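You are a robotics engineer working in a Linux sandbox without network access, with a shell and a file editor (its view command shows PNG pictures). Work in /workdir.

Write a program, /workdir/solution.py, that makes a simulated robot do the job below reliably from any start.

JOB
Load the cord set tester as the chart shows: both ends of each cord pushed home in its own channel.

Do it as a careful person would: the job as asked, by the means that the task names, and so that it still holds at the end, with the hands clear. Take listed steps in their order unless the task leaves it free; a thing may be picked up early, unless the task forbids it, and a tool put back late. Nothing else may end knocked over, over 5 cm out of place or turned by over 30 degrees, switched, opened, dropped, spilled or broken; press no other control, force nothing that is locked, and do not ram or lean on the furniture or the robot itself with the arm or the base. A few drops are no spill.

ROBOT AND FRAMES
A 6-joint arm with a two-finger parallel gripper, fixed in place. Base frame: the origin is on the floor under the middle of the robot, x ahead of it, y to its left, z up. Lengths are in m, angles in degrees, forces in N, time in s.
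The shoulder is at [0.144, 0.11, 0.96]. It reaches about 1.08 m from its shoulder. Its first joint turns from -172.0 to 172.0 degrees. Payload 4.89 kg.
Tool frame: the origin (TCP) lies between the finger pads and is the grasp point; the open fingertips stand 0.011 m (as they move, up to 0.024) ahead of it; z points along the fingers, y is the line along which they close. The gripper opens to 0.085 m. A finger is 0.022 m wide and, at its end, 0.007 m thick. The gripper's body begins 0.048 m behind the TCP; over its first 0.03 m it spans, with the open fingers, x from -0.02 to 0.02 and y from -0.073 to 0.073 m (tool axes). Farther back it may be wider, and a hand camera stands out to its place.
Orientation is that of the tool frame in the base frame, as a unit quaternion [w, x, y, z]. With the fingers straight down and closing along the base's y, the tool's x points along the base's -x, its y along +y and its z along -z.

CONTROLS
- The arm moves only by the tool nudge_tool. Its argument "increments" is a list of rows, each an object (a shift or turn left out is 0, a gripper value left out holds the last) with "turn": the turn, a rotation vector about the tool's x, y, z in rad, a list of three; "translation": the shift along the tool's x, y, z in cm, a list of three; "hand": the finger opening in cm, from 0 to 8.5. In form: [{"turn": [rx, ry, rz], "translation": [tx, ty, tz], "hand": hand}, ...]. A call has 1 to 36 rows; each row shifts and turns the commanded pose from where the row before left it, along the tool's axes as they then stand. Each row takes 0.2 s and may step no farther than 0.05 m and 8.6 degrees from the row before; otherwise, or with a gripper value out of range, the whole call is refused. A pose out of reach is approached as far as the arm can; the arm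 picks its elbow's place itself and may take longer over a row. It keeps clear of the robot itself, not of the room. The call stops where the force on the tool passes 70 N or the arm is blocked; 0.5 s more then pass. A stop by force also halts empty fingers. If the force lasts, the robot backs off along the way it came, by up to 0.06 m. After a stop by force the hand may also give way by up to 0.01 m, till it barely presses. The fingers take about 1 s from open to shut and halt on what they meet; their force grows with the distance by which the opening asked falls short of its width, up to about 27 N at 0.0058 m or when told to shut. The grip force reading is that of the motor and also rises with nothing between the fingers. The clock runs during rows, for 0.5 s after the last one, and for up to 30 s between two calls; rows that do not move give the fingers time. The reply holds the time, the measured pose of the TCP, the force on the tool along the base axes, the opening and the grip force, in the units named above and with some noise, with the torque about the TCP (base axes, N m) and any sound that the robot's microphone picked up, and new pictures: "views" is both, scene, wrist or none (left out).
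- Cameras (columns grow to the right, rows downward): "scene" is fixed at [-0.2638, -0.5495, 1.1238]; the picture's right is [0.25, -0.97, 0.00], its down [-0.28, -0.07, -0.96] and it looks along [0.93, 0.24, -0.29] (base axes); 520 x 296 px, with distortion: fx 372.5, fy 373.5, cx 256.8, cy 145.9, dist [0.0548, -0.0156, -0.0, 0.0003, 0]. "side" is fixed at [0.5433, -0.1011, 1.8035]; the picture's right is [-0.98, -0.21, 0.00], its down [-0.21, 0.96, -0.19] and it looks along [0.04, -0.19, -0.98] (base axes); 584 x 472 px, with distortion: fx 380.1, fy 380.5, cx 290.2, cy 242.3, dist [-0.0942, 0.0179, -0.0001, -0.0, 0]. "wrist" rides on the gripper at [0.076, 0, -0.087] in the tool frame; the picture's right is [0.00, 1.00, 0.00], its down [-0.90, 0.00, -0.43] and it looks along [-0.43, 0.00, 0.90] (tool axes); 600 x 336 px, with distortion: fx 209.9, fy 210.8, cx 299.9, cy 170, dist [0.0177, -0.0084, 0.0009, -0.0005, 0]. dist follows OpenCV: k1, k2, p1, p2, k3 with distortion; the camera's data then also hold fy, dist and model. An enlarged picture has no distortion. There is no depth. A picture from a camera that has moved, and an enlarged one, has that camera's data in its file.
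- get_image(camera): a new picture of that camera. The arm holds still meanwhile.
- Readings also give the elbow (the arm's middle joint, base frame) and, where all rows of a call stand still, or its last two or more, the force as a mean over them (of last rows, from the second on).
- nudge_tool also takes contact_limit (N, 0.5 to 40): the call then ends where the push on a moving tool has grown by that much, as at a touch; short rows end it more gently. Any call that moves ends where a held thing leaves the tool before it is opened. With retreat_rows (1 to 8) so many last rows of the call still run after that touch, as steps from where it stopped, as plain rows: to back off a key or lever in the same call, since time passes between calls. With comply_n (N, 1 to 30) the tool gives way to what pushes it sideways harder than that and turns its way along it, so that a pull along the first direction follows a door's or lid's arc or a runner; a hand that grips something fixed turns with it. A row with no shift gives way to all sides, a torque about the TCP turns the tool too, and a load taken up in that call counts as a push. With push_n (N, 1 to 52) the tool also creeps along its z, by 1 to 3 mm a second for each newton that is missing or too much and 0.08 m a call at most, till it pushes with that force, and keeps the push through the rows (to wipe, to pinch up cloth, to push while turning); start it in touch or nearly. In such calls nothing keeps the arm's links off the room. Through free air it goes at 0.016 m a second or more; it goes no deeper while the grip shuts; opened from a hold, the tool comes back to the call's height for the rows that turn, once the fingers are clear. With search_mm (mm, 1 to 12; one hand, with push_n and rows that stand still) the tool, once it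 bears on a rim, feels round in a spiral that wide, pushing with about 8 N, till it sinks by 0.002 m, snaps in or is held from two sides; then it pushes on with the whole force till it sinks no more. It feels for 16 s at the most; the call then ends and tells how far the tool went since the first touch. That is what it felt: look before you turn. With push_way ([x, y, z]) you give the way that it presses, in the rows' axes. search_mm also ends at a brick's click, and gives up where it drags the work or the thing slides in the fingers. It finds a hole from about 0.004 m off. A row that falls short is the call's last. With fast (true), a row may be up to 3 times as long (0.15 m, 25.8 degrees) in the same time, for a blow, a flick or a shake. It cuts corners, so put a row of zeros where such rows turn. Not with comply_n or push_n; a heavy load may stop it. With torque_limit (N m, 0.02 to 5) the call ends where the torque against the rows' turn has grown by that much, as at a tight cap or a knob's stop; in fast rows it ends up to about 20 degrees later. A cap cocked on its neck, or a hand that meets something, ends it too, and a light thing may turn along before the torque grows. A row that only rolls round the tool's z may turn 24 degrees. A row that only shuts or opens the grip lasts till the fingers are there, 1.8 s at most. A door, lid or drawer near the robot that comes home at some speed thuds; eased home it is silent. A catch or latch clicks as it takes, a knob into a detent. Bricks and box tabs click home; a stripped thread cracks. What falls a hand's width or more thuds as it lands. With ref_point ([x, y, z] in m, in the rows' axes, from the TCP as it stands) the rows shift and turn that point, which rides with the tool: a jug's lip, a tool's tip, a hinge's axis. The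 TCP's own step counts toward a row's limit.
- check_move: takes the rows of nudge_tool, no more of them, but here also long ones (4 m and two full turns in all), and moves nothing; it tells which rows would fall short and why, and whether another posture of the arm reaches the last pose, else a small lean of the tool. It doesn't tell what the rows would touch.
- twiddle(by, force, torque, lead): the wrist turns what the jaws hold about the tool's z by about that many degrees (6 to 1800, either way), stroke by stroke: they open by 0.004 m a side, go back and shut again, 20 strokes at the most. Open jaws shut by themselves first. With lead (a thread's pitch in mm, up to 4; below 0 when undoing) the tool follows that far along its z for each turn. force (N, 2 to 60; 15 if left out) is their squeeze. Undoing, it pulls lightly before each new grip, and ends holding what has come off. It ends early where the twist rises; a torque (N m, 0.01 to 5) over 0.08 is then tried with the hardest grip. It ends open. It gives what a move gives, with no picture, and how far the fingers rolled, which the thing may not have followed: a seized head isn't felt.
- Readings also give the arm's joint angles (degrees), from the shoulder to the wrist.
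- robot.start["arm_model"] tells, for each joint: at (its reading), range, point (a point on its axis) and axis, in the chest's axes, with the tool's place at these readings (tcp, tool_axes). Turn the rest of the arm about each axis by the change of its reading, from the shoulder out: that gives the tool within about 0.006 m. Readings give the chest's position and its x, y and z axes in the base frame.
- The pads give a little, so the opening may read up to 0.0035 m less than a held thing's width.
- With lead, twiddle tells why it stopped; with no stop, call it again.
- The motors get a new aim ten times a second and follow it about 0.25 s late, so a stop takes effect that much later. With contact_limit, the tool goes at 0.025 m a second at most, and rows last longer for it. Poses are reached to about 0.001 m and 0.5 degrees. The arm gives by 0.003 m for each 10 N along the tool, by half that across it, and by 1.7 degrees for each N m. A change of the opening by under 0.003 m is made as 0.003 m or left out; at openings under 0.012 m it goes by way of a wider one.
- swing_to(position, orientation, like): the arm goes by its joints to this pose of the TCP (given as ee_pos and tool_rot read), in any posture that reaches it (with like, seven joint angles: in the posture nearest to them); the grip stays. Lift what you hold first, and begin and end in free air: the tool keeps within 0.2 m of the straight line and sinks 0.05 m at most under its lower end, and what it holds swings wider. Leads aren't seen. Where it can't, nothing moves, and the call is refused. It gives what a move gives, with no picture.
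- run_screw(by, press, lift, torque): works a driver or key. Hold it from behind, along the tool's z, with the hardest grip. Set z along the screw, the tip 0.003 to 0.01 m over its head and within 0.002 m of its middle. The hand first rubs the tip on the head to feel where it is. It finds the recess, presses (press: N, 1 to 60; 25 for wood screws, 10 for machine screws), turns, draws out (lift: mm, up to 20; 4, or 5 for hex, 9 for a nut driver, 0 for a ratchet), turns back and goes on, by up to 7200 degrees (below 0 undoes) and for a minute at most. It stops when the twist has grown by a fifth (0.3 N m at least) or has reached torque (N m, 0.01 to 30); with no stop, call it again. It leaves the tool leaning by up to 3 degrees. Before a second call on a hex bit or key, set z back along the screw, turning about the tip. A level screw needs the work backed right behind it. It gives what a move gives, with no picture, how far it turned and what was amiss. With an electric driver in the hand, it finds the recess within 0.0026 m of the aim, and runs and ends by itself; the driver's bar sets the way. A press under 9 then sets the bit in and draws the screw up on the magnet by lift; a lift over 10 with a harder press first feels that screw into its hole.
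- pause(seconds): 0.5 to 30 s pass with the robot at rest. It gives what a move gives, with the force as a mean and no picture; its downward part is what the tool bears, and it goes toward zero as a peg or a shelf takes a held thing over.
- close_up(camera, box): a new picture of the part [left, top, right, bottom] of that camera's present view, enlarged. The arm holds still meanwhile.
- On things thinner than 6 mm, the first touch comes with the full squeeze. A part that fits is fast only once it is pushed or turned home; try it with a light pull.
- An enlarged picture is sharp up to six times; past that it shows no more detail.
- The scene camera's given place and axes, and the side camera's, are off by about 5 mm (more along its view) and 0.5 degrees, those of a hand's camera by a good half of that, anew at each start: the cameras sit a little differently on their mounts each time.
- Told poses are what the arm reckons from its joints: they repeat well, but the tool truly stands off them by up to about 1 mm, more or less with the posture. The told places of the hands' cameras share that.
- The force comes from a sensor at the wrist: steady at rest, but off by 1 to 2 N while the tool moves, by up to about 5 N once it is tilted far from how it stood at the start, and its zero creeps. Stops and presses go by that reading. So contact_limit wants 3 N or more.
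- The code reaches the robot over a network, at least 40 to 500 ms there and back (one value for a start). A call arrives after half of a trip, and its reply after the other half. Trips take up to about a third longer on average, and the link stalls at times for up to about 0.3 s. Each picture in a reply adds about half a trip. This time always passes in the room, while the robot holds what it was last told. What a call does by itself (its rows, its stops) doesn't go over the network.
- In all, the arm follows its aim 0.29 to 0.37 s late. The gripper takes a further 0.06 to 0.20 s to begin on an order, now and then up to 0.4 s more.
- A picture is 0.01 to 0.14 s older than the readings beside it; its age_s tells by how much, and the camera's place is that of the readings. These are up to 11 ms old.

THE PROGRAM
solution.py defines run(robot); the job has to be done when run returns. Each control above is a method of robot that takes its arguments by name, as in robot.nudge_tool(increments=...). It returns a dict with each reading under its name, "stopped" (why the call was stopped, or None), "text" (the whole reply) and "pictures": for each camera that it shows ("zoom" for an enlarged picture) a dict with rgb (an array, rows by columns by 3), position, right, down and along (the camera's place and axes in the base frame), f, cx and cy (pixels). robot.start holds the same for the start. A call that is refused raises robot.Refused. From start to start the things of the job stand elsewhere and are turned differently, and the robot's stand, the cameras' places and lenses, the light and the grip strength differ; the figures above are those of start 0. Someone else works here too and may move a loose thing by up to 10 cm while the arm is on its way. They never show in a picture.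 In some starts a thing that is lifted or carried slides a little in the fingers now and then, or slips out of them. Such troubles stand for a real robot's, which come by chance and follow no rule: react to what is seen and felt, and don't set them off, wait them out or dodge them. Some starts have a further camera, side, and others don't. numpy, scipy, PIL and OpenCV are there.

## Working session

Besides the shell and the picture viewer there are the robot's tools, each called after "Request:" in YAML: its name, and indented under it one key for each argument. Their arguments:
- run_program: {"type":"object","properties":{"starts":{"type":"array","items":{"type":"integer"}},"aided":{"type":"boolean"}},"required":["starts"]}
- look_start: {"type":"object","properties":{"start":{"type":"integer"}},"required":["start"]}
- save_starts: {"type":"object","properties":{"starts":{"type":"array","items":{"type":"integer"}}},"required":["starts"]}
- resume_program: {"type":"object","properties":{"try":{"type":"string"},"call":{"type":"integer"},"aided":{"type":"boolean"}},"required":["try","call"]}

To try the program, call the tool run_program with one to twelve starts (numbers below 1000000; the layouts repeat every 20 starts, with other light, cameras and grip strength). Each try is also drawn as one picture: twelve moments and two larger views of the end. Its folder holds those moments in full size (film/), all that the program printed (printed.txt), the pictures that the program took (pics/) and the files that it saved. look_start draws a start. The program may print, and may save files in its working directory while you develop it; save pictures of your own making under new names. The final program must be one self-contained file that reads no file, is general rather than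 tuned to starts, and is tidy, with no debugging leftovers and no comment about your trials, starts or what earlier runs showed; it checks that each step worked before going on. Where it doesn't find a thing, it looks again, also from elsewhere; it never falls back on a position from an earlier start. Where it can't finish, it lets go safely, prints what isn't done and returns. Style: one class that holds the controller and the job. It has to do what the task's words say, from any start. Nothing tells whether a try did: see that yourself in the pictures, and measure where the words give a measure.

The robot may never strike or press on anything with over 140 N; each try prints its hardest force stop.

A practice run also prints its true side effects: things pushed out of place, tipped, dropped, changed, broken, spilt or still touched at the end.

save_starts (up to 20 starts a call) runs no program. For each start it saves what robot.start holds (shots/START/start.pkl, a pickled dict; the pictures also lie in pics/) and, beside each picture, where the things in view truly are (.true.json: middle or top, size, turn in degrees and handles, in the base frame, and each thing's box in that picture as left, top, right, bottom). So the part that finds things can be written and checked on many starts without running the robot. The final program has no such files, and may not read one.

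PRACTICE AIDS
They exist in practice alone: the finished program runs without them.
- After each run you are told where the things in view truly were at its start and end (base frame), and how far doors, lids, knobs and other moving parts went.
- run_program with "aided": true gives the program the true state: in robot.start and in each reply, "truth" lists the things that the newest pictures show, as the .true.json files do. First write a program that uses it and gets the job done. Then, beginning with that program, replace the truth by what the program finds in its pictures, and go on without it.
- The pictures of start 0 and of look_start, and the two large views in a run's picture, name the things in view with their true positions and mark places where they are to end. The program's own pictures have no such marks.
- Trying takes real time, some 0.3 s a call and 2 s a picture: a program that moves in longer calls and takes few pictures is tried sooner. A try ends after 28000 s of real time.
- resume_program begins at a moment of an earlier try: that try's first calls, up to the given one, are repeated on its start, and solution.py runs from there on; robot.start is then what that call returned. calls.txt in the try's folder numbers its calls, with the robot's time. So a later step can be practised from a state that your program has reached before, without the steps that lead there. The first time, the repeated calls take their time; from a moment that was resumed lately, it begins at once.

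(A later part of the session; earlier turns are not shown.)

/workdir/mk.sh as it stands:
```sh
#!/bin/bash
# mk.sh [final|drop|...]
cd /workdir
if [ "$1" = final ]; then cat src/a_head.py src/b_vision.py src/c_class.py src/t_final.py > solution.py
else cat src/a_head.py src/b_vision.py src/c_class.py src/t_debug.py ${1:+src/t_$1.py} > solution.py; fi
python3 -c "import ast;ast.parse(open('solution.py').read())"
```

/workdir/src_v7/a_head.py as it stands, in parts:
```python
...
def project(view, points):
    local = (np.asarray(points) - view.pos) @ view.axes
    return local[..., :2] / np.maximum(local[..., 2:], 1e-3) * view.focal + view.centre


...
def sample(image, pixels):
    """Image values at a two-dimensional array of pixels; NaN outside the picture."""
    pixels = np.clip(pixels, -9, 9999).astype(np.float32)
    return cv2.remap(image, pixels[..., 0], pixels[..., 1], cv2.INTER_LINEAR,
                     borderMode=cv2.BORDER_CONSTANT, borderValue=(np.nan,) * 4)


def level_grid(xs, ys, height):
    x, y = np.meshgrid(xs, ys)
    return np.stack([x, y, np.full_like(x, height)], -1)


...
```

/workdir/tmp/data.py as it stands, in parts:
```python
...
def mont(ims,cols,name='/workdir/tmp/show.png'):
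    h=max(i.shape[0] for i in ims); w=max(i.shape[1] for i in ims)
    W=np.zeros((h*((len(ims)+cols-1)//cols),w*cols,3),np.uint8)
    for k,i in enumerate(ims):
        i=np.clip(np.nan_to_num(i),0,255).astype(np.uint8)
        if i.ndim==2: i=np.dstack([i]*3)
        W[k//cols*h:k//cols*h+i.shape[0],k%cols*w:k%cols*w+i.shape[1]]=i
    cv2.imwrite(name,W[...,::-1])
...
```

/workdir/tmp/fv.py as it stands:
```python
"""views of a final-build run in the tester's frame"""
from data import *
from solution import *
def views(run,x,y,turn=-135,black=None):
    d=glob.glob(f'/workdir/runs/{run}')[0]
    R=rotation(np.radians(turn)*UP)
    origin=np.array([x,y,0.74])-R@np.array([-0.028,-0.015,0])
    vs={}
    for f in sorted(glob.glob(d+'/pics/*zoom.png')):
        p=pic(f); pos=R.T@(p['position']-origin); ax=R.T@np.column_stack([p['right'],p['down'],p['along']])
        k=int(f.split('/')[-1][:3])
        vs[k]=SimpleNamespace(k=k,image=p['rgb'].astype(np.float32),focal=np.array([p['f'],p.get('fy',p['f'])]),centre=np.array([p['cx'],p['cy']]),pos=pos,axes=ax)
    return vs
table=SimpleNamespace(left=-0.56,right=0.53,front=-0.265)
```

Request:
run_program:
  starts: [729,707,714,711,712,713,719,745]

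```text
start 729: the program ran to its end; ended at 852 s after 365 calls; force stops 0; side effects: none; picture: runs/039_start729/film.png
truly, at the start (base frame, m): white cord middle [0.369, -0.348, 0.745]; white plug middle [0.457, -0.415, 0.749], turned -134.0 degrees; white connector middle [0.411, -0.454, 0.748], turned -144.0 degrees; orange cord middle [0.276, -0.453, 0.744]; orange plug middle [0.357, -0.532, 0.749], turned -148.0 degrees; orange connector middle [0.305, -0.562, 0.748], turned -156.0 degrees; black cord middle [0.544, -0.106, 0.744]; black plug middle [0.637, -0.171, 0.749], turned -132.0 degrees; black connector middle [0.59, -0.209, 0.748], turned -140.0 degrees; red cord middle [0.159, -0.547, 0.744]; red plug middle [0.255, -0.605, 0.749], turned -128.0 degrees; red connector middle [0.211, -0.646, 0.748], turned -136.0 degrees; yellow cord middle [0.424, -0.272, 0.746]; yellow plug middle [0.54, -0.303, 0.749], turned -122.0 degrees; yellow connector middle [0.499, -0.346, 0.748], turned -125.0 degrees
truly, at the end (base frame, m): white cord middle [0.609, -0.234, 0.765]; white plug middle [0.7, -0.293, 0.78], turned -135.0 degrees; white connector middle [0.66, -0.332, 0.78], turned -135.0 degrees; orange cord middle [0.514, -0.328, 0.761]; orange plug middle [0.612, -0.381, 0.78], turned -135.0 degrees; orange connector middle [0.572, -0.421, 0.78], turned -135.0 degrees; black cord middle [0.433, -0.41, 0.766]; black plug middle [0.523, -0.47, 0.78], turned -135.0 degrees; black connector middle [0.483, -0.509, 0.779], turned -135.0 degrees; red cord middle [0.346, -0.497, 0.76]; red plug middle [0.435, -0.558, 0.78], turned -135.0 degrees; red connector middle [0.395, -0.597, 0.78], turned -135.0 degrees; yellow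 cord middle [0.246, -0.597, 0.761]; yellow plug middle [0.346, -0.646, 0.78], turned -135.0 degrees; yellow connector middle [0.306, -0.686, 0.78], turned -135.0 degrees
All cords are plugged in.

start 707: the program ran to its end; ended at 689 s after 333 calls; force stops 0; side effects: none; picture: runs/039_start707/film.png
truly, at the start (base frame, m): white cord middle [0.532, -0.261, 0.745]; white plug middle [0.632, -0.315, 0.749], turned -127.0 degrees; white connector middle [0.59, -0.359, 0.748], turned -134.0 degrees; orange cord middle [0.39, -0.361, 0.744]; orange plug middle [0.496, -0.401, 0.749], turned -125.0 degrees; orange connector middle [0.461, -0.45, 0.748], turned -133.0 degrees; black cord middle [0.715, -0.117, 0.744]; black plug middle [0.813, -0.173, 0.749], turned -127.0 degrees; black connector middle [0.769, -0.215, 0.748], turned -135.0 degrees; red cord middle [0.327, -0.501, 0.744]; red plug middle [0.439, -0.516, 0.749], turned -104.0 degrees; red connector middle [0.415, -0.571, 0.748], turned -112.0 degrees; yellow cord middle [0.609, -0.24, 0.744]; yellow plug middle [0.722, -0.241, 0.749], turned -107.0 degrees; yellow connector middle [0.706, -0.299, 0.748], turned -115.0 degrees
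truly, at the end (base frame, m): white cord middle [0.75, -0.163, 0.761]; white plug middle [0.841, -0.222, 0.78], turned -135.0 degrees; white connector middle [0.802, -0.261, 0.78], turned -135.0 degrees; orange cord middle [0.655, -0.257, 0.761]; orange plug middle [0.753, -0.31, 0.78], turned -135.0 degrees; orange connector middle [0.713, -0.35, 0.78], turned -135.0 degrees; black cord middle [0.574, -0.339, 0.76]; black plug middle [0.665, -0.399, 0.78], turned -135.0 degrees; black connector middle [0.625, -0.438, 0.78], turned -135.0 degrees; red cord middle [0.486, -0.427, 0.76]; red plug middle [0.576, -0.487, 0.78], turned -135.0 degrees; red connector middle [0.536, -0.527, 0.78], turned -135.0 degrees; yellow cord middle [0.388, -0.525, 0.761]; yellow plug middle [0.488, -0.576, 0.78], turned -135.0 degrees; yellow connector middle [0.448, -0.615, 0.78], turned -135.0 degrees
All cords are plugged in.

start 714: the program ran to its end; ended at 643 s after 365 calls; force stops 0; side effects: none; picture: runs/039_start714/film.png
truly, at the start (base frame, m): white cord middle [0.647, -0.269, 0.744]; white plug middle [0.731, -0.344, 0.749], turned -142.0 degrees; white connector middle [0.68, -0.376, 0.748], turned -148.0 degrees; orange cord middle [0.513, -0.396, 0.744]; orange plug middle [0.623, -0.42, 0.749], turned -117.0 degrees; orange connector middle [0.595, -0.473, 0.748], turned -125.0 degrees; black cord middle [0.732, -0.076, 0.744]; black plug middle [0.834, -0.125, 0.749], turned -123.0 degrees; black connector middle [0.793, -0.17, 0.748], turned -131.0 degrees; red cord middle [0.365, -0.429, 0.744]; red plug middle [0.45, -0.503, 0.749], turned -138.0 degrees; red connector middle [0.399, -0.536, 0.748], turned -146.0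 degrees; yellow cord middle [0.657, -0.181, 0.745]; yellow plug middle [0.76, -0.223, 0.749], turned -128.0 degrees; yellow connector middle [0.729, -0.27, 0.748], turned -137.0 degrees
truly, at the end (base frame, m): white cord middle [0.821, -0.163, 0.76]; white plug middle [0.912, -0.222, 0.78], turned -135.0 degrees; white connector middle [0.872, -0.261, 0.78], turned -135.0 degrees; orange cord middle [0.726, -0.257, 0.761]; orange plug middle [0.824, -0.31, 0.78], turned -135.0 degrees; orange connector middle [0.784, -0.349, 0.78], turned -135.0 degrees; black cord middle [0.645, -0.339, 0.761]; black plug middle [0.735, -0.399, 0.78], turned -135.0 degrees; black connector middle [0.695, -0.438, 0.78], turned -135.0 degrees; red cord middle [0.557, -0.427, 0.76]; red plug middle [0.647, -0.487, 0.78], turned -135.0 degrees; red connector middle [0.607, -0.526, 0.78], turned -135.0 degrees; yellow cord middle [0.459, -0.525, 0.761]; yellow plug middle [0.559, -0.575, 0.78], turned -135.0 degrees; yellow connector middle [0.519, -0.615, 0.78], turned -135.0 degrees; loading chart middle [0.841, -0.662, 0.873], turned -135.0 degrees
All cords are plugged in.

start 711: the program ran to its end; ended at 714 s after 348 calls; force stops 0; side effects: none; picture: runs/039_start711/film.png
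truly, at the start (base frame, m): white cord middle [0.472, -0.227, 0.744]; white plug middle [0.584, -0.255, 0.749], turned -112.0 degrees; white connector middle [0.548, -0.307, 0.749], turned -121.0 degrees; orange cord middle [0.444, -0.281, 0.745]; orange plug middle [0.527, -0.356, 0.749], turned -146.0 degrees; orange connector middle [0.48, -0.391, 0.748], turned -155.0 degrees; black cord middle [0.74, 0.051, 0.744]; black plug middle [0.804, -0.042, 0.749], turned -153.0 degrees; black connector middle [0.747, -0.062, 0.748], turned -161.0 degrees; red cord middle [0.313, -0.37, 0.744]; red plug middle [0.386, -0.456, 0.749], turned -146.0 degrees; red connector middle [0.331, -0.481, 0.748], turned -154.0 degrees; yellow cord middle [0.571, -0.101, 0.744]; yellow plug middle [0.678, -0.136, 0.749], turned -125.0 degrees; yellow connector middle [0.645, -0.186, 0.748], turned -133.0 degrees
truly, at the end (base frame, m): white cord middle [0.75, -0.092, 0.761]; white plug middle [0.841, -0.151, 0.78], turned -135.0 degrees; white connector middle [0.802, -0.19, 0.78], turned -135.0 degrees; orange cord middle [0.654, -0.188, 0.762]; orange plug middle [0.753, -0.24, 0.78], turned -135.0 degrees; orange connector middle [0.713, -0.279, 0.78], turned -135.0 degrees; black cord middle [0.575, -0.268, 0.76]; black plug middle [0.665, -0.328, 0.78], turned -135.0 degrees; black connector middle [0.625, -0.367, 0.78], turned -135.0 degrees; red cord middle [0.487, -0.356, 0.761]; red plug middle [0.576, -0.416, 0.78], turned -135.0 degrees; red connector middle [0.536, -0.456, 0.78], turned -135.0 degrees; yellow cord middle [0.388, -0.454, 0.761]; yellow plug middle [0.488, -0.505, 0.78], turned -135.0 degrees; yellow connector middle [0.448, -0.544, 0.78], turned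 -135.0 degrees
All cords are plugged in.

start 712: the program ran to its end; ended at 633 s after 350 calls; force stops 0; side effects: none; picture: runs/039_start712/film.png
truly, at the start (base frame, m): white cord middle [0.424, -0.406, 0.744]; white plug middle [0.535, -0.388, 0.749], turned -89.0 degrees; white connector middle [0.528, -0.447, 0.748], turned -97.0 degrees; orange cord middle [0.386, -0.462, 0.746]; orange plug middle [0.494, -0.497, 0.749], turned -123.0 degrees; orange connector middle [0.461, -0.547, 0.748], turned -130.0 degrees; black cord middle [0.681, -0.159, 0.744]; black plug middle [0.784, -0.205, 0.749], turned -122.0 degrees; black connector middle [0.746, -0.251, 0.749], turned -129.0 degrees; red cord middle [0.32, -0.528, 0.744]; red plug middle [0.424, -0.576, 0.749], turned -121.0 degrees; red connector middle [0.376, -0.627, 0.748], turned -135.0 degrees; yellow cord middle [0.651, -0.201, 0.745]; yellow plug middle [0.703, -0.303, 0.749], turned -169.0 degrees; yellow connector middle [0.644, -0.313, 0.748], turned -176.0 degrees
truly, at the end (base frame, m): white cord middle [0.715, -0.198, 0.761]; white plug middle [0.806, -0.257, 0.78], turned -135.0 degrees; white connector middle [0.766, -0.296, 0.78], turned -135.0 degrees; orange cord middle [0.62, -0.293, 0.761]; orange plug middle [0.718, -0.346, 0.78], turned -135.0 degrees; orange connector middle [0.678, -0.385, 0.78], turned -135.0 degrees; black cord middle [0.539, -0.375, 0.76]; black plug middle [0.629, -0.434, 0.78], turned -135.0 degrees; black connector middle [0.589, -0.473, 0.78], turned -135.0 degrees; red cord middle [0.452, -0.462, 0.76]; red plug middle [0.541, -0.522, 0.78], turned -135.0 degrees; red connector middle [0.501, -0.562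, 0.78], turned -135.0 degrees; yellow cord middle [0.352, -0.561, 0.761]; yellow plug middle [0.453, -0.611, 0.78], turned -135.0 degrees; yellow connector middle [0.413, -0.65, 0.78], turned -135.0 degrees
All cords are plugged in.

start 713: the program ran to its end; ended at 631 s after 349 calls; force stops 0; side effects: none; picture: runs/039_start713/film.png
truly, at the start (base frame, m): white cord middle [0.415, -0.432, 0.744]; white plug middle [0.524, -0.461, 0.749], turned -113.0 degrees; white connector middle [0.493, -0.512, 0.748], turned -121.0 degrees; orange cord middle [0.29, -0.496, 0.745]; orange plug middle [0.397, -0.527, 0.749], turned -119.0 degrees; orange connector middle [0.369, -0.58, 0.748], turned -133.0 degrees; black cord middle [0.558, -0.175, 0.745]; black plug middle [0.666, -0.21, 0.749], turned -112.0 degrees; black connector middle [0.632, -0.26, 0.748], turned -126.0 degrees; red cord middle [0.239, -0.511, 0.745]; red plug middle [0.296, -0.61, 0.749], turned -153.0 degrees; red connector middle [0.237, -0.621, 0.748], turned -166.0 degrees; yellow cord middle [0.542, -0.255, 0.744]; yellow plug middle [0.623, -0.333, 0.749], turned -151.0 degrees; yellow connector middle [0.571, -0.365, 0.748], turned -157.0 degrees
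truly, at the end (base frame, m): white cord middle [0.644, -0.269, 0.762]; white plug middle [0.735, -0.328, 0.78], turned -135.0 degrees; white connector middle [0.695, -0.367, 0.78], turned -135.0 degrees; orange cord middle [0.549, -0.363, 0.761]; orange plug middle [0.647, -0.416, 0.78], turned -135.0 degrees; orange connector middle [0.607, -0.456, 0.78], turned -135.0 degrees; black cord middle [0.468, -0.446, 0.761]; black plug middle [0.559, -0.505, 0.78], turned -135.0 degrees; black connector middle [0.519, -0.544, 0.78], turned -135.0 degrees; red cord middle [0.381, -0.533, 0.76]; red plug middle [0.47, -0.593, 0.78], turned -135.0 degrees; red connector middle [0.43, -0.633, 0.78], turned -135.0 degrees; yellow cord middle [0.282, -0.631, 0.761]; yellow plug middle [0.382, -0.682, 0.78], turned -135.0 degrees; yellow connector middle [0.342, -0.721, 0.78], turned -135.0 degrees
All cords are plugged in.

start 719: the program ran to its end; ended at 691 s after 349 calls; force stops 0; side effects: none; picture: runs/039_start719/film.png
truly, at the start (base frame, m): white cord middle [0.432, -0.356, 0.744]; white plug middle [0.541, -0.387, 0.749], turned -114.0 degrees; white connector middle [0.509, -0.438, 0.748], turned -122.0 degrees; orange cord middle [0.373, -0.462, 0.744]; orange plug middle [0.474, -0.514, 0.749], turned -132.0 degrees; orange connector middle [0.433, -0.558, 0.748], turned -140.0 degrees; black cord middle [0.607, -0.202, 0.745]; black plug middle [0.721, -0.19, 0.749], turned -91.0 degrees; black connector middle [0.707, -0.249, 0.748], turned -99.0 degrees; red cord middle [0.209, -0.562, 0.744]; red plug middle [0.312, -0.608, 0.749], turned -120.0 degrees; red connector middle [0.273, -0.654, 0.748], turned -128.0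 degrees; yellow cord middle [0.575, -0.24, 0.745]; yellow plug middle [0.653, -0.322, 0.749], turned -152.0 degrees; yellow connector middle [0.599, -0.35, 0.748], turned -160.0 degrees
truly, at the end (base frame, m): white cord middle [0.679, -0.234, 0.761]; white plug middle [0.771, -0.293, 0.78], turned -135.0 degrees; white connector middle [0.731, -0.332, 0.78], turned -135.0 degrees; orange cord middle [0.584, -0.328, 0.761]; orange plug middle [0.682, -0.381, 0.78], turned -135.0 degrees; orange connector middle [0.643, -0.42, 0.78], turned -135.0 degrees; black cord middle [0.504, -0.409, 0.762]; black plug middle [0.594, -0.469, 0.78], turned -135.0 degrees; black connector middle [0.554, -0.509, 0.78], turned -135.0 degrees; red cord middle [0.416, -0.497, 0.76]; red plug middle [0.506, -0.558, 0.78], turned -135.0 degrees; red connector middle [0.466, -0.597, 0.78], turned -135.0 degrees; yellow cord middle [0.317, -0.596, 0.761]; yellow plug middle [0.417, -0.646, 0.78], turned -135.0 degrees; yellow connector middle [0.377, -0.686, 0.78], turned -135.0 degrees
All cords are plugged in.

start 745: the program ran to its end; ended at 624 s after 349 calls; force stops 0; side effects: none; picture: runs/039_start745/film.png
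truly, at the start (base frame, m): white cord middle [0.537, -0.268, 0.744]; white plug middle [0.626, -0.336, 0.749], turned -136.0 degrees; white connector middle [0.578, -0.372, 0.748], turned -144.0 degrees; orange cord middle [0.411, -0.429, 0.744]; orange plug middle [0.495, -0.459, 0.749], turned -97.0 degrees; orange connector middle [0.487, -0.519, 0.748], turned -105.0 degrees; black cord middle [0.797, -0.047, 0.744]; black plug middle [0.878, -0.126, 0.749], turned -142.0 degrees; black connector middle [0.826, -0.156, 0.748], turned -150.0 degrees; red cord middle [0.32, -0.379, 0.743]; red plug middle [0.37, -0.481, 0.749], turned -160.0 degrees; red connector middle [0.31, -0.491, 0.748], turned -168.0 degrees; yellow cord middle [0.705, -0.136, 0.744]; yellow plug middle [0.757, -0.236, 0.749], turned -169.0 degrees; yellow connector middle [0.698, -0.248, 0.748], turned -177.0 degrees
truly, at the end (base frame, m): white cord middle [0.75, -0.163, 0.763]; white plug middle [0.842, -0.222, 0.78], turned -135.0 degrees; white connector middle [0.802, -0.261, 0.78], turned -135.0 degrees; orange cord middle [0.701, -0.238, 0.764]; orange plug middle [0.753, -0.31, 0.78], turned -135.0 degrees; orange connector middle [0.713, -0.349, 0.78], turned -135.0 degrees; black cord middle [0.575, -0.339, 0.76]; black plug middle [0.665, -0.399, 0.78], turned -135.0 degrees; black connector middle [0.625, -0.438, 0.78], turned -135.0 degrees; red cord middle [0.487, -0.427, 0.766]; red plug middle [0.576, -0.487, 0.78], turned -135.0 degrees; red connector middle [0.536, -0.527, 0.78], turned -135.0 degrees; yellow cord middle [0.388, -0.525, 0.761]; yellow plug middle [0.488, -0.575, 0.78], turned -135.0 degrees; yellow connector middle [0.448, -0.615, 0.78],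 turned -135.0 degrees
All cords are plugged in.
```

```bash
cd /workdir; python3 tmp/seq.py 039 | cut -c1-330; grep -h -o "heard: [^F]*" runs/039_*/log.txt | sort | uniq -c | sort -rn | cut -c1-150; grep -H "stop: in" runs/039_*/log.txt | grep -v snap | cut -c10-170 | head -20
cp -r src src_v8; ./mk.sh final; cp solution.py tmp/final_040.py; python3 -m pyflakes solution.py 2>&1 | head; tail -8 solution.py; grep -n "open(\|pickle\|truth" solution.py
```

```text
039_start707 | 50:w-0.40 | 97:o0.418 | 144:r0.125 + + | 252:y0.25 + + | 358:o-0.12 + + | 466:b0.0 + + | 567:w-0.25 + +
039_start711 | 80:UNWIND | 88:b-0.44 | 132:r0.448 | 176:y0.25 + + | 282:o-0.12 + + | 384:w-0.25 + + | 486:b0.0 + + | 592:r0.125 + +
039_start712 | 72:UNWIND | 80:o-0.43 | 126:w0.408 | 167:r0.125 + + | 256:y0.25 + + | 347:b0.0 + + | 435:w-0.25 + + | 529:o-0.12 + +
039_start713 | 71:UNWIND | 78:w-0.44 | 123:b0.0 + + | 216:o-0.30 | 259:r0.125 + + | 348:y0.25 + + | 439:o-0.12 + + | 527:w-0.25 + +
039_start714 | 42:o0.418 | 87:r0.125 + + | 180:y0.25 + + | 274:w-0.15 | 310:b0.0 fail364 + fail410 + | 449:w-0.25 + + | 535:o-0.12 + +
039_start719 | 77:UNWIND | 85:w-0.44 | 132:b0.0 + + | 233:o0.428 LOST263 | 276:r0.125 + + | 376:y0.25 + + | 477:w-0.25 + + | 572:o-0.12 + +
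039_start729 | 93:UNWIND | 103:o-0.44 | 156:b0.149 | 210:y0.424 | 264:w-0.25 + + | 381:o-0.12 + + | 496:b0.0 + + | 606:r0.125 + + | 716:y0.25 + +
039_start745 | 44:w0.405 | 88:b0.0 + + | 183:o-0.39 | 226:r0.125 + + | 316:y0.25 + + | 407:o-0.12 + + | 496:w-0.25 + p-17 fail569 +
     85 heard: None 
     80 heard: snap 
start714/log.txt:     t362 stop: in row 5: the force on the tool changed by as much a heard: None F [ 0.7 -0.   0.5] open 0.0241 y -14.8
start714/log.txt:     t368 stop: in row 5: the force on the tool changed by as much a heard: None F [1.  0.4 1.7] open 0.0241 y -59.0
start714/log.txt:     t414 stop: in row 5: the force on the tool changed by as much a heard: None F [0.8 0.6 1.9] open 0.0212 y -59.6
start719/log.txt:     t263 stop: in row 14: the held thing left the tool; the command heard: None F [ 0.3  0.6 -0.4] open 0.0 y -249.3
start745/log.txt:     t574 stop: in row 5: the force on the tool changed by as much a heard: None F [0.1 0.5 3. ] open 0.0213 y -58.5
python3.13: No module named pyflakes
        if done:
            print("All cords are plugged in.")
        else:
            print("Not done: " + (", ".join(self.undone()) or "the last check of the sockets"))


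def run(robot):
    CordLoader(robot).load()
```

Request:
run_program:
  starts: [800,802,805,806,808,809,811,812,815,816,817,818]

```text
start 800: the program ran to its end; ended at 676 s after 333 calls; force stops 0; side effects: none; picture: runs/040_start800/film.png
truly, at the start (base frame, m): white cord middle [0.51, -0.268, 0.744]; white plug middle [0.612, -0.317, 0.749], turned -124.0 degrees; white connector middle [0.572, -0.362, 0.748], turned -132.0 degrees; orange cord middle [0.454, -0.36, 0.744]; orange plug middle [0.533, -0.44, 0.749], turned -149.0 degrees; orange connector middle [0.481, -0.469, 0.748], turned -157.0 degrees; black cord middle [0.647, -0.02, 0.742]; black plug middle [0.755, -0.054, 0.749], turned -115.0 degrees; black connector middle [0.722, -0.105, 0.748], turned -123.0 degrees; red cord middle [0.303, -0.486, 0.744]; red plug middle [0.409, -0.524, 0.749], turned -116.0 degrees; red connector middle [0.374, -0.573, 0.748], turned -124.0 degrees; yellow cord middle [0.663, -0.182, 0.744]; yellow plug middle [0.745, -0.261, 0.749], turned -150.0 degrees; yellow connector middle [0.693, -0.291, 0.748], turned -158.0 degrees
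truly, at the end (base frame, m): white cord middle [0.786, -0.128, 0.76]; white plug middle [0.877, -0.187, 0.78], turned -135.0 degrees; white connector middle [0.837, -0.226, 0.78], turned -135.0 degrees; orange cord middle [0.69, -0.222, 0.761]; orange plug middle [0.788, -0.275, 0.78], turned -135.0 degrees; orange connector middle [0.749, -0.314, 0.78], turned -135.0 degrees; black cord middle [0.61, -0.304, 0.761]; black plug middle [0.7, -0.363, 0.78], turned -135.0 degrees; black connector middle [0.66, -0.403, 0.78], turned -135.0 degrees; red cord middle [0.523, -0.391, 0.76]; red plug middle [0.612, -0.452, 0.78], turned -135.0 degrees; red connector middle [0.572, -0.491, 0.78], turned -135.0 degrees; yellow cord middle [0.424, -0.489, 0.761]; yellow plug middle [0.523, -0.54, 0.78], turned -135.0 degrees; yellow connector middle [0.483, -0.579, 0.78], turned -135.0 degrees
All cords are plugged in.

start 802: the program ran to its end; ended at 741 s after 362 calls; force stops 0; side effects: none; picture: runs/040_start802/film.png
truly, at the start (base frame, m): white cord middle [0.644, -0.323, 0.744]; white plug middle [0.726, -0.4, 0.749], turned -142.0 degrees; white connector middle [0.675, -0.431, 0.748], turned -150.0 degrees; orange cord middle [0.536, -0.426, 0.744]; orange plug middle [0.64, -0.47, 0.749], turned -127.0 degrees; orange connector middle [0.602, -0.517, 0.748], turned -135.0 degrees; black cord middle [0.714, -0.08, 0.742]; black plug middle [0.813, -0.135, 0.749], turned -126.0 degrees; black connector middle [0.77, -0.177, 0.748], turned -134.0 degrees; red cord middle [0.409, -0.548, 0.744]; red plug middle [0.515, -0.585, 0.749], turned -116.0 degrees; red connector middle [0.48, -0.634, 0.748], turned -124.0 degrees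; yellow cord middle [0.711, -0.213, 0.744]; yellow plug middle [0.813, -0.263, 0.749], turned -132.0 degrees; yellow connector middle [0.773, -0.308, 0.748], turned -140.0 degrees
truly, at the end (base frame, m): white cord middle [0.856, -0.198, 0.761]; white plug middle [0.948, -0.257, 0.78], turned -135.0 degrees; white connector middle [0.908, -0.296, 0.78], turned -135.0 degrees; orange cord middle [0.761, -0.293, 0.761]; orange plug middle [0.859, -0.346, 0.78], turned -135.0 degrees; orange connector middle [0.819, -0.385, 0.78], turned -135.0 degrees; black cord middle [0.68, -0.375, 0.76]; black plug middle [0.771, -0.434, 0.78], turned -135.0 degrees; black connector middle [0.731, -0.473, 0.78], turned -135.0 degrees; red cord middle [0.593, -0.462, 0.76]; red plug middle [0.682, -0.522, 0.78], turned -135.0 degrees; red connector middle [0.642, -0.562, 0.78], turned -135.0 degrees; yellow cord middle [0.494, -0.56, 0.761]; yellow plug middle [0.594, -0.611, 0.78], turned -135.0 degrees; yellow connector middle [0.554, -0.65, 0.78], turned -135.0 degrees
All cords are plugged in.

start 805: the program ran to its end; ended at 1065 s after 618 calls; force stops 1, the hardest at 70 N; side effects: none; picture: runs/040_start805/film.png
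truly, at the start (base frame, m): white cord middle [0.537, -0.268, 0.744]; white plug middle [0.626, -0.336, 0.749], turned -136.0 degrees; white connector middle [0.578, -0.372, 0.748], turned -144.0 degrees; orange cord middle [0.411, -0.429, 0.744]; orange plug middle [0.495, -0.459, 0.749], turned -97.0 degrees; orange connector middle [0.487, -0.519, 0.748], turned -105.0 degrees; black cord middle [0.797, -0.047, 0.744]; black plug middle [0.878, -0.126, 0.749], turned -142.0 degrees; black connector middle [0.826, -0.156, 0.748], turned -150.0 degrees; red cord middle [0.32, -0.379, 0.743]; red plug middle [0.37, -0.481, 0.749], turned -160.0 degrees; red connector middle [0.31, -0.491, 0.748], turned -168.0 degrees; yellow cord middle [0.705, -0.136, 0.744]; yellow plug middle [0.757, -0.236, 0.749], turned -169.0 degrees; yellow connector middle [0.698, -0.248, 0.748], turned -177.0 degrees
truly, at the end (base frame, m): white cord middle [0.75, -0.164, 0.759]; white plug middle [0.842, -0.222, 0.78], turned -135.0 degrees; white connector middle [0.802, -0.261, 0.78], turned -135.0 degrees; orange cord middle [0.732, -0.248, 0.774]; orange plug middle [0.753, -0.309, 0.781], turned -136.0 degrees; orange connector middle [0.713, -0.35, 0.78], turned -135.0 degrees; black cord middle [0.574, -0.339, 0.76]; black plug middle [0.665, -0.399, 0.78], turned -135.0 degrees; black connector middle [0.625, -0.438, 0.78], turned -135.0 degrees; red cord middle [0.487, -0.427, 0.76]; red plug middle [0.576, -0.487, 0.78], turned -135.0 degrees; red connector middle [0.536, -0.526, 0.78], turned -135.0 degrees; yellow cord middle [0.388, -0.525, 0.761]; yellow plug middle [0.488, -0.575, 0.78], turned -135.0 degrees; yellow connector middle [0.448, -0.615, 0.78],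 turned -135.0 degrees
All cords are plugged in.

start 806: the program ran to its end; ended at 623 s after 352 calls; force stops 0; side effects: none; picture: runs/040_start806/film.png
truly, at the start (base frame, m): white cord middle [0.363, -0.273, 0.744]; white plug middle [0.452, -0.342, 0.749], turned -136.0 degrees; white connector middle [0.404, -0.378, 0.748], turned -144.0 degrees; orange cord middle [0.31, -0.393, 0.744]; orange plug middle [0.397, -0.466, 0.749], turned -144.0 degrees; orange connector middle [0.347, -0.5, 0.748], turned -152.0 degrees; black cord middle [0.597, -0.1, 0.744]; black plug middle [0.68, -0.176, 0.749], turned -140.0 degrees; black connector middle [0.629, -0.208, 0.748], turned -148.0 degrees; red cord middle [0.128, -0.438, 0.743]; red plug middle [0.218, -0.506, 0.749], turned -133.0 degrees; red connector middle [0.17, -0.542, 0.748], turned -141.0 degrees; yellow cord middle [0.433, -0.155, 0.744]; yellow plug middle [0.52, -0.227, 0.749], turned -146.0 degrees; yellow connector middle [0.471, -0.261, 0.748], turned -154.0 degrees
truly, at the end (base frame, m): white cord middle [0.609, -0.163, 0.762]; white plug middle [0.7, -0.222, 0.78], turned -135.0 degrees; white connector middle [0.66, -0.261, 0.78], turned -135.0 degrees; orange cord middle [0.514, -0.258, 0.761]; orange plug middle [0.612, -0.31, 0.78], turned -135.0 degrees; orange connector middle [0.572, -0.35, 0.78], turned -135.0 degrees; black cord middle [0.433, -0.339, 0.761]; black plug middle [0.523, -0.399, 0.78], turned -135.0 degrees; black connector middle [0.483, -0.438, 0.78], turned -135.0 degrees; red cord middle [0.347, -0.428, 0.772]; red plug middle [0.435, -0.487, 0.78], turned -135.0 degrees; red connector middle [0.395, -0.526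, 0.78], turned -135.0 degrees; yellow cord middle [0.247, -0.525, 0.761]; yellow plug middle [0.347, -0.575, 0.78], turned -135.0 degrees; yellow connector middle [0.307, -0.615, 0.78], turned -135.0 degrees
All cords are plugged in.

start 808: the program ran to its end; ended at 608 s after 352 calls; force stops 0; side effects: none; picture: runs/040_start808/film.png
truly, at the start (base frame, m): white cord middle [0.444, -0.297, 0.744]; white plug middle [0.557, -0.304, 0.749], turned -102.0 degrees; white connector middle [0.537, -0.361, 0.748], turned -110.0 degrees; orange cord middle [0.335, -0.396, 0.744]; orange plug middle [0.446, -0.404, 0.749], turned -102.0 degrees; orange connector middle [0.432, -0.463, 0.748], turned -110.0 degrees; black cord middle [0.67, -0.022, 0.744]; black plug middle [0.732, -0.116, 0.749], turned -154.0 degrees; black connector middle [0.675, -0.134, 0.748], turned -162.0 degrees; red cord middle [0.221, -0.417, 0.743]; red plug middle [0.331, -0.442, 0.749], turned -110.0 degrees; red connector middle [0.301, -0.495, 0.748], turned -118.0 degrees; yellow cord middle [0.57, -0.194, 0.744]; yellow plug middle [0.669, -0.249, 0.749], turned -135.0 degrees; yellow connector middle [0.627, -0.291, 0.748], turned -143.0 degrees
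truly, at the end (base frame, m): white cord middle [0.715, -0.128, 0.761]; white plug middle [0.806, -0.187, 0.78], turned -135.0 degrees; white connector middle [0.766, -0.226, 0.78], turned -135.0 degrees; orange cord middle [0.627, -0.212, 0.761]; orange plug middle [0.718, -0.275, 0.78], turned -135.0 degrees; orange connector middle [0.678, -0.314, 0.78], turned -135.0 degrees; black cord middle [0.539, -0.304, 0.76]; black plug middle [0.629, -0.363, 0.78], turned -135.0 degrees; black connector middle [0.589, -0.403, 0.78], turned -135.0 degrees; red cord middle [0.452, -0.392, 0.772]; red plug middle [0.541, -0.452, 0.78], turned -135.0 degrees; red connector middle [0.501, -0.491, 0.78], turned -135.0 degrees; yellow cord middle [0.352, -0.49, 0.761]; yellow plug middle [0.453, -0.54, 0.78], turned -135.0 degrees; yellow connector middle [0.413, -0.579, 0.78], turned -135.0 degrees
All cords are plugged in.

start 809: the program ran to its end; ended at 814 s after 407 calls; force stops 0; side effects: none; picture: runs/040_start809/film.png
truly, at the start (base frame, m): white cord middle [0.369, -0.348, 0.745]; white plug middle [0.457, -0.415, 0.749], turned -134.0 degrees; white connector middle [0.411, -0.454, 0.748], turned -144.0 degrees; orange cord middle [0.276, -0.453, 0.744]; orange plug middle [0.357, -0.532, 0.749], turned -148.0 degrees; orange connector middle [0.305, -0.562, 0.748], turned -156.0 degrees; black cord middle [0.544, -0.106, 0.744]; black plug middle [0.637, -0.171, 0.749], turned -132.0 degrees; black connector middle [0.59, -0.209, 0.748], turned -140.0 degrees; red cord middle [0.159, -0.547, 0.744]; red plug middle [0.255, -0.605, 0.749], turned -128.0 degrees; red connector middle [0.211, -0.646, 0.748], turned -136.0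 degrees; yellow cord middle [0.425, -0.272, 0.746]; yellow plug middle [0.54, -0.303, 0.749], turned -122.0 degrees; yellow connector middle [0.499, -0.346, 0.748], turned -125.0 degrees
truly, at the end (base frame, m): white cord middle [0.609, -0.234, 0.761]; white plug middle [0.7, -0.293, 0.78], turned -135.0 degrees; white connector middle [0.66, -0.332, 0.78], turned -135.0 degrees; orange cord middle [0.514, -0.328, 0.761]; orange plug middle [0.612, -0.381, 0.78], turned -135.0 degrees; orange connector middle [0.572, -0.42, 0.78], turned -135.0 degrees; black cord middle [0.433, -0.409, 0.761]; black plug middle [0.523, -0.469, 0.78], turned -135.0 degrees; black connector middle [0.483, -0.509, 0.78], turned -135.0 degrees; red cord middle [0.346, -0.498, 0.76]; red plug middle [0.435, -0.558, 0.78], turned -135.0 degrees; red connector middle [0.395, -0.597, 0.78], turned -135.0 degrees; yellow cord middle [0.246, -0.597, 0.761]; yellow plug middle [0.347, -0.646, 0.78], turned -135.0 degrees; yellow connector middle [0.306, -0.686, 0.78], turned -135.0 degrees
All cords are plugged in.

start 811: the program ran to its end; ended at 710 s after 399 calls; force stops 0; side effects: none; picture: runs/040_start811/film.png
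truly, at the start (base frame, m): white cord middle [0.472, -0.227, 0.744]; white plug middle [0.584, -0.256, 0.749], turned -112.0 degrees; white connector middle [0.548, -0.307, 0.749], turned -121.0 degrees; orange cord middle [0.444, -0.282, 0.745]; orange plug middle [0.527, -0.356, 0.749], turned -146.0 degrees; orange connector middle [0.48, -0.391, 0.748], turned -155.0 degrees; black cord middle [0.74, 0.051, 0.744]; black plug middle [0.804, -0.042, 0.749], turned -153.0 degrees; black connector middle [0.747, -0.062, 0.748], turned -161.0 degrees; red cord middle [0.313, -0.37, 0.744]; red plug middle [0.385, -0.456, 0.749], turned -146.0 degrees; red connector middle [0.331, -0.481, 0.748], turned -154.0 degrees; yellow cord middle [0.571, -0.101, 0.744]; yellow plug middle [0.678, -0.136, 0.749], turned -125.0 degrees; yellow connector middle [0.645, -0.186, 0.748], turned -133.0 degrees
truly, at the end (base frame, m): white cord middle [0.75, -0.092, 0.763]; white plug middle [0.841, -0.151, 0.78], turned -135.0 degrees; white connector middle [0.802, -0.19, 0.78], turned -135.0 degrees; orange cord middle [0.653, -0.188, 0.763]; orange plug middle [0.753, -0.24, 0.78], turned -135.0 degrees; orange connector middle [0.713, -0.279, 0.78], turned -135.0 degrees; black cord middle [0.574, -0.269, 0.761]; black plug middle [0.665, -0.328, 0.78], turned -135.0 degrees; black connector middle [0.625, -0.367, 0.78], turned -135.0 degrees; red cord middle [0.487, -0.356, 0.763]; red plug middle [0.576, -0.416, 0.78], turned -135.0 degrees; red connector middle [0.536, -0.456, 0.781], turned -135.0 degrees; yellow cord middle [0.388, -0.455, 0.761]; yellow plug middle [0.488, -0.505, 0.781], turned -135.0 degrees; yellow connector middle [0.448, -0.544, 0.78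], turned -135.0 degrees
All cords are plugged in.

start 812: the program ran to its end; ended at 665 s after 350 calls; force stops 0; side effects: none; picture: runs/040_start812/film.png
truly, at the start (base frame, m): white cord middle [0.424, -0.406, 0.744]; white plug middle [0.535, -0.388, 0.749], turned -89.0 degrees; white connector middle [0.528, -0.447, 0.748], turned -97.0 degrees; orange cord middle [0.386, -0.462, 0.746]; orange plug middle [0.494, -0.497, 0.749], turned -123.0 degrees; orange connector middle [0.461, -0.547, 0.748], turned -130.0 degrees; black cord middle [0.681, -0.159, 0.744]; black plug middle [0.784, -0.205, 0.749], turned -122.0 degrees; black connector middle [0.746, -0.251, 0.749], turned -129.0 degrees; red cord middle [0.32, -0.528, 0.744]; red plug middle [0.424, -0.576, 0.749], turned -121.0 degrees; red connector middle [0.376, -0.627, 0.748], turned -135.0 degrees; yellow cord middle [0.651, -0.201, 0.745]; yellow plug middle [0.703, -0.303, 0.749], turned -169.0 degrees; yellow connector middle [0.644, -0.313, 0.748], turned -176.0 degrees
truly, at the end (base frame, m): white cord middle [0.715, -0.199, 0.76]; white plug middle [0.806, -0.257, 0.78], turned -135.0 degrees; white connector middle [0.766, -0.296, 0.78], turned -135.0 degrees; orange cord middle [0.62, -0.293, 0.761]; orange plug middle [0.718, -0.346, 0.78], turned -135.0 degrees; orange connector middle [0.678, -0.385, 0.78], turned -135.0 degrees; black cord middle [0.539, -0.374, 0.761]; black plug middle [0.629, -0.434, 0.78], turned -135.0 degrees; black connector middle [0.589, -0.473, 0.78], turned -135.0 degrees; red cord middle [0.451, -0.462, 0.764]; red plug middle [0.541, -0.522, 0.78], turned -135.0 degrees; red connector middle [0.501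, -0.562, 0.78], turned -135.0 degrees; yellow cord middle [0.352, -0.561, 0.761]; yellow plug middle [0.453, -0.611, 0.78], turned -135.0 degrees; yellow connector middle [0.413, -0.65, 0.78], turned -135.0 degrees
All cords are plugged in.

start 815: the program ran to its end; ended at 639 s after 345 calls; force stops 0; side effects: none; picture: runs/040_start815/film.png
truly, at the start (base frame, m): white cord middle [0.573, -0.329, 0.744]; white plug middle [0.682, -0.358, 0.749], turned -113.0 degrees; white connector middle [0.651, -0.41, 0.748], turned -121.0 degrees; orange cord middle [0.496, -0.414, 0.744]; orange plug middle [0.605, -0.444, 0.749], turned -119.0 degrees; orange connector middle [0.574, -0.496, 0.748], turned -127.0 degrees; black cord middle [0.709, -0.036, 0.743]; black plug middle [0.801, -0.102, 0.749], turned -133.0 degrees; black connector middle [0.753, -0.139, 0.748], turned -141.0 degrees; red cord middle [0.383, -0.522, 0.744]; red plug middle [0.483, -0.573, 0.749], turned -123.0 degrees; red connector middle [0.442, -0.617, 0.748], turned -131.0 degrees; yellow cord middle [0.691, -0.161, 0.744]; yellow plug middle [0.777, -0.234, 0.749], turned -147.0 degrees; yellow connector middle [0.727, -0.268, 0.748], turned -155.0 degrees
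truly, at the end (base frame, m): white cord middle [0.821, -0.163, 0.761]; white plug middle [0.912, -0.222, 0.78], turned -135.0 degrees; white connector middle [0.872, -0.261, 0.78], turned -135.0 degrees; orange cord middle [0.726, -0.257, 0.761]; orange plug middle [0.824, -0.31, 0.78], turned -135.0 degrees; orange connector middle [0.784, -0.35, 0.78], turned -135.0 degrees; black cord middle [0.645, -0.339, 0.76]; black plug middle [0.735, -0.399, 0.78], turned -135.0 degrees; black connector middle [0.696, -0.438, 0.78], turned -135.0 degrees; red cord middle [0.558, -0.427, 0.76]; red plug middle [0.647, -0.487, 0.78], turned -135.0 degrees; red connector middle [0.607, -0.526, 0.78], turned -135.0 degrees; yellow cord middle [0.459, -0.525, 0.761]; yellow plug middle [0.559, -0.575, 0.78], turned -135.0 degrees; yellow connector middle [0.519, -0.615, 0.78], turned -135.0 degrees
All cords are plugged in.

start 816: the program ran to its end; ended at 630 s after 333 calls; force stops 0; side effects: none; picture: runs/040_start816/film.png
truly, at the start (base frame, m): white cord middle [0.445, -0.311, 0.744]; white plug middle [0.529, -0.386, 0.749], turned -140.0 degrees; white connector middle [0.478, -0.418, 0.748], turned -148.0 degrees; orange cord middle [0.328, -0.393, 0.744]; orange plug middle [0.43, -0.442, 0.749], turned -130.0 degrees; orange connector middle [0.39, -0.488, 0.748], turned -138.0 degrees; black cord middle [0.672, -0.06, 0.744]; black plug middle [0.722, -0.161, 0.749], turned -161.0 degrees; black connector middle [0.663, -0.172, 0.748], turned -169.0 degrees; red cord middle [0.224, -0.529, 0.744]; red plug middle [0.337, -0.532, 0.749], turned -98.0 degrees; red connector middle [0.319, -0.589, 0.748], turned -106.0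 degrees; yellow cord middle [0.547, -0.231, 0.744]; yellow plug middle [0.658, -0.252, 0.749], turned -117.0 degrees; yellow connector middle [0.631, -0.306, 0.748], turned -125.0 degrees
truly, at the end (base frame, m): white cord middle [0.68, -0.163, 0.761]; white plug middle [0.771, -0.222, 0.78], turned -135.0 degrees; white connector middle [0.731, -0.261, 0.78], turned -135.0 degrees; orange cord middle [0.584, -0.258, 0.761]; orange plug middle [0.682, -0.31, 0.78], turned -135.0 degrees; orange connector middle [0.642, -0.35, 0.78], turned -135.0 degrees; black cord middle [0.503, -0.34, 0.76]; black plug middle [0.594, -0.399, 0.78], turned -135.0 degrees; black connector middle [0.554, -0.438, 0.78], turned -135.0 degrees; red cord middle [0.416, -0.427, 0.76]; red plug middle [0.506, -0.487, 0.78], turned -135.0 degrees; red connector middle [0.466, -0.527, 0.78], turned -135.0 degrees; yellow cord middle [0.317, -0.525, 0.761]; yellow plug middle [0.417, -0.576, 0.78], turned -135.0 degrees; yellow connector middle [0.377, -0.615, 0.78], turned -135.0 degrees; loading chart middle [0.711, -0.667, 0.873], turned -130.0 degrees
All cords are plugged in.

start 817: the program ran to its end; ended at 650 s after 350 calls; force stops 0; side effects: none; picture: runs/040_start817/film.png
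truly, at the start (base frame, m): white cord middle [0.428, -0.369, 0.744]; white plug middle [0.518, -0.434, 0.749], turned -132.0 degrees; white connector middle [0.473, -0.473, 0.748], turned -144.0 degrees; orange cord middle [0.383, -0.46, 0.744]; orange plug middle [0.449, -0.551, 0.749], turned -159.0 degrees; orange connector middle [0.393, -0.572, 0.748], turned -166.0 degrees; black cord middle [0.612, -0.21, 0.744]; black plug middle [0.707, -0.27, 0.749], turned -129.0 degrees; black connector middle [0.663, -0.311, 0.748], turned -137.0 degrees; red cord middle [0.151, -0.668, 0.744]; red plug middle [0.263, -0.674, 0.749], turned -99.0 degrees; red connector middle [0.244, -0.731, 0.748], turned -107.0 degrees; yellow cord middle [0.552, -0.29, 0.744]; yellow plug middle [0.643, -0.357, 0.749], turned -143.0 degrees; yellow connector middle [0.595, -0.394, 0.748], turned -151.0 degrees
truly, at the end (base frame, m): white cord middle [0.644, -0.269, 0.761]; white plug middle [0.735, -0.328, 0.78], turned -135.0 degrees; white connector middle [0.695, -0.367, 0.78], turned -135.0 degrees; orange cord middle [0.549, -0.364, 0.761]; orange plug middle [0.647, -0.416, 0.78], turned -135.0 degrees; orange connector middle [0.607, -0.456, 0.78], turned -135.0 degrees; black cord middle [0.468, -0.445, 0.761]; black plug middle [0.559, -0.505, 0.78], turned -135.0 degrees; black connector middle [0.519, -0.544, 0.78], turned -135.0 degrees; red cord middle [0.381, -0.533, 0.76]; red plug middle [0.47, -0.593, 0.78], turned -135.0 degrees; red connector middle [0.43, -0.633, 0.78], turned -135.0 degrees; yellow cord middle [0.282, -0.631, 0.761]; yellow plug middle [0.382, -0.682, 0.78], turned -135.0 degrees; yellow connector middle [0.342, -0.721, 0.78], turned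 -135.0 degrees
All cords are plugged in.

start 818: the program ran to its end; ended at 650 s after 334 calls; force stops 0; side effects: none; picture: runs/040_start818/film.png
truly, at the start (base frame, m): white cord middle [0.625, -0.276, 0.744]; white plug middle [0.684, -0.372, 0.749], turned -157.0 degrees; white connector middle [0.626, -0.388, 0.748], turned -165.0 degrees; orange cord middle [0.464, -0.381, 0.744]; orange plug middle [0.565, -0.433, 0.749], turned -131.0 degrees; orange connector middle [0.524, -0.477, 0.748], turned -139.0 degrees; black cord middle [0.751, -0.098, 0.744]; black plug middle [0.858, -0.134, 0.749], turned -115.0 degrees; black connector middle [0.825, -0.183, 0.748], turned -123.0 degrees; red cord middle [0.324, -0.494, 0.744]; red plug middle [0.437, -0.504, 0.749], turned -102.0 degrees; red connector middle [0.415, -0.561, 0.748], turned -109.0 degrees; yellow cord middle [0.679, -0.171, 0.744]; yellow plug middle [0.764, -0.245, 0.749], turned -148.0 degrees; yellow connector middle [0.714, -0.278, 0.748], turned -156.0 degrees
truly, at the end (base frame, m): white cord middle [0.821, -0.163, 0.761]; white plug middle [0.912, -0.222, 0.78], turned -135.0 degrees; white connector middle [0.872, -0.261, 0.78], turned -135.0 degrees; orange cord middle [0.726, -0.257, 0.761]; orange plug middle [0.824, -0.31, 0.78], turned -135.0 degrees; orange connector middle [0.784, -0.35, 0.78], turned -135.0 degrees; black cord middle [0.645, -0.339, 0.761]; black plug middle [0.735, -0.399, 0.78], turned -135.0 degrees; black connector middle [0.696, -0.438, 0.78], turned -135.0 degrees; red cord middle [0.558, -0.427, 0.76]; red plug middle [0.647, -0.487, 0.78], turned -135.0 degrees; red connector middle [0.607, -0.526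, 0.78], turned -135.0 degrees; yellow cord middle [0.459, -0.525, 0.761]; yellow plug middle [0.559, -0.575, 0.78], turned -135.0 degrees; yellow connector middle [0.519, -0.615, 0.78], turned -135.0 degrees
All cords are plugged in.
```

View /workdir/runs/040_start805/film.png

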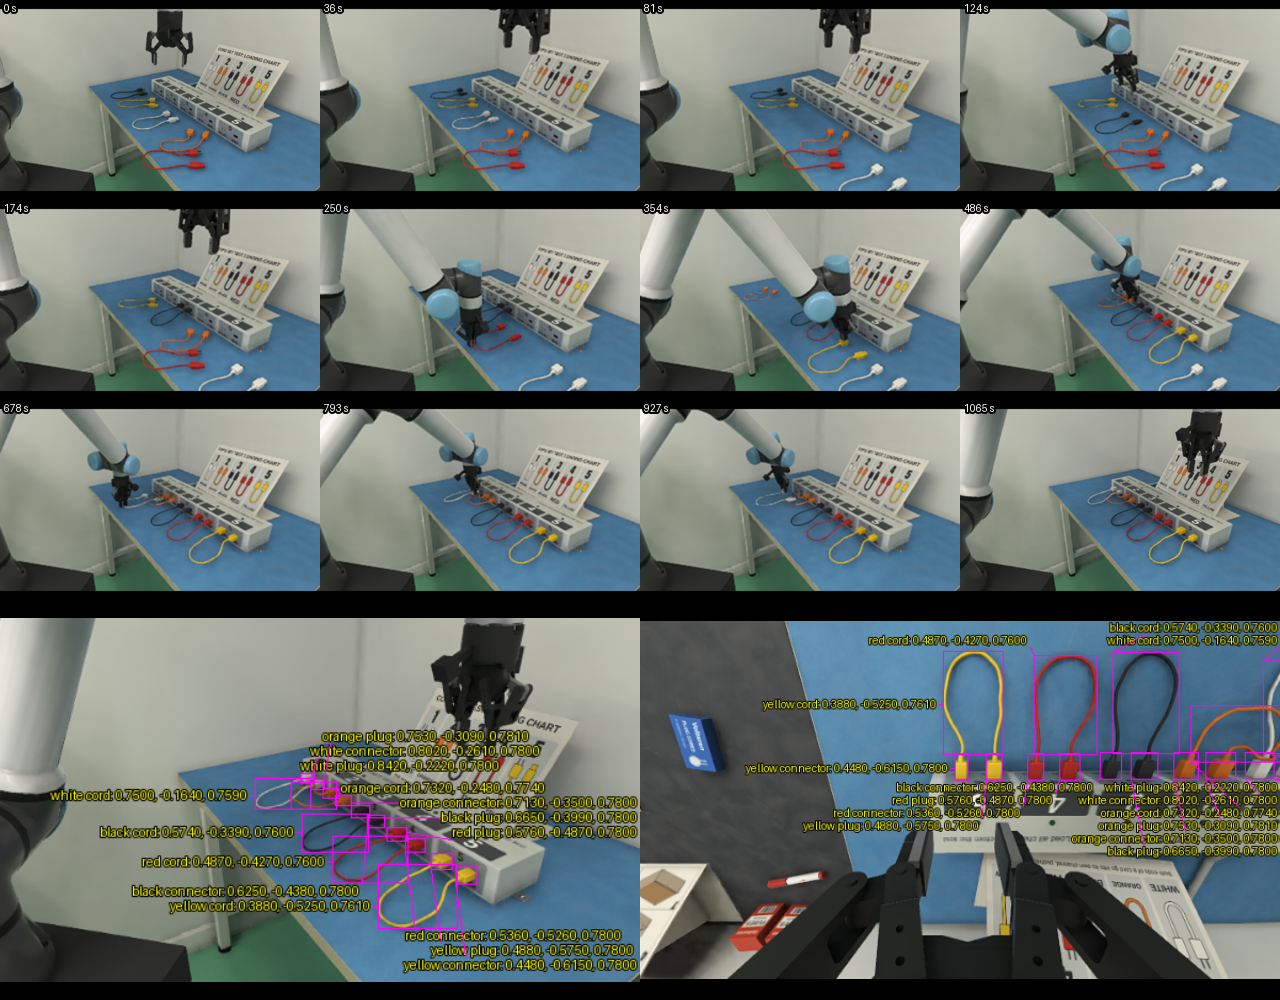

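```bash
cd /workdir/tmp; cat > flv.py <<'EOF'
"""flv.py run x y first: lane views of a final-build run, rectified"""
from fv import *
vs=views(sys.argv[1],float(sys.argv[2]),float(sys.argv[3])); ims=[]
for k,v in vs.items():
    if k>=int(sys.argv[4]) and abs(v.pos[2]-0.245)<0.012 and v.focal[0]<400:
        x=v.pos[0]; g=level_grid(np.arange(x-.15,x+.15,.001),np.arange(0.03,-.22,-.001),0.003)
        im=np.nan_to_num(sample(v.image,project(v,g))).astype(np.uint8).copy(); cv2.putText(im,str(k),(3,14),0,0.5,(255,0,255),2); ims.append(im)
print(len(ims)); mont(ims,6)
EOF
python3 flv.py 040_start805 0.665 -0.399 100; grep -v "nudge_tool$\|close_up$" ../runs/040_start805/calls.txt | head
```

```text
23
2 2.4 s get_image
```

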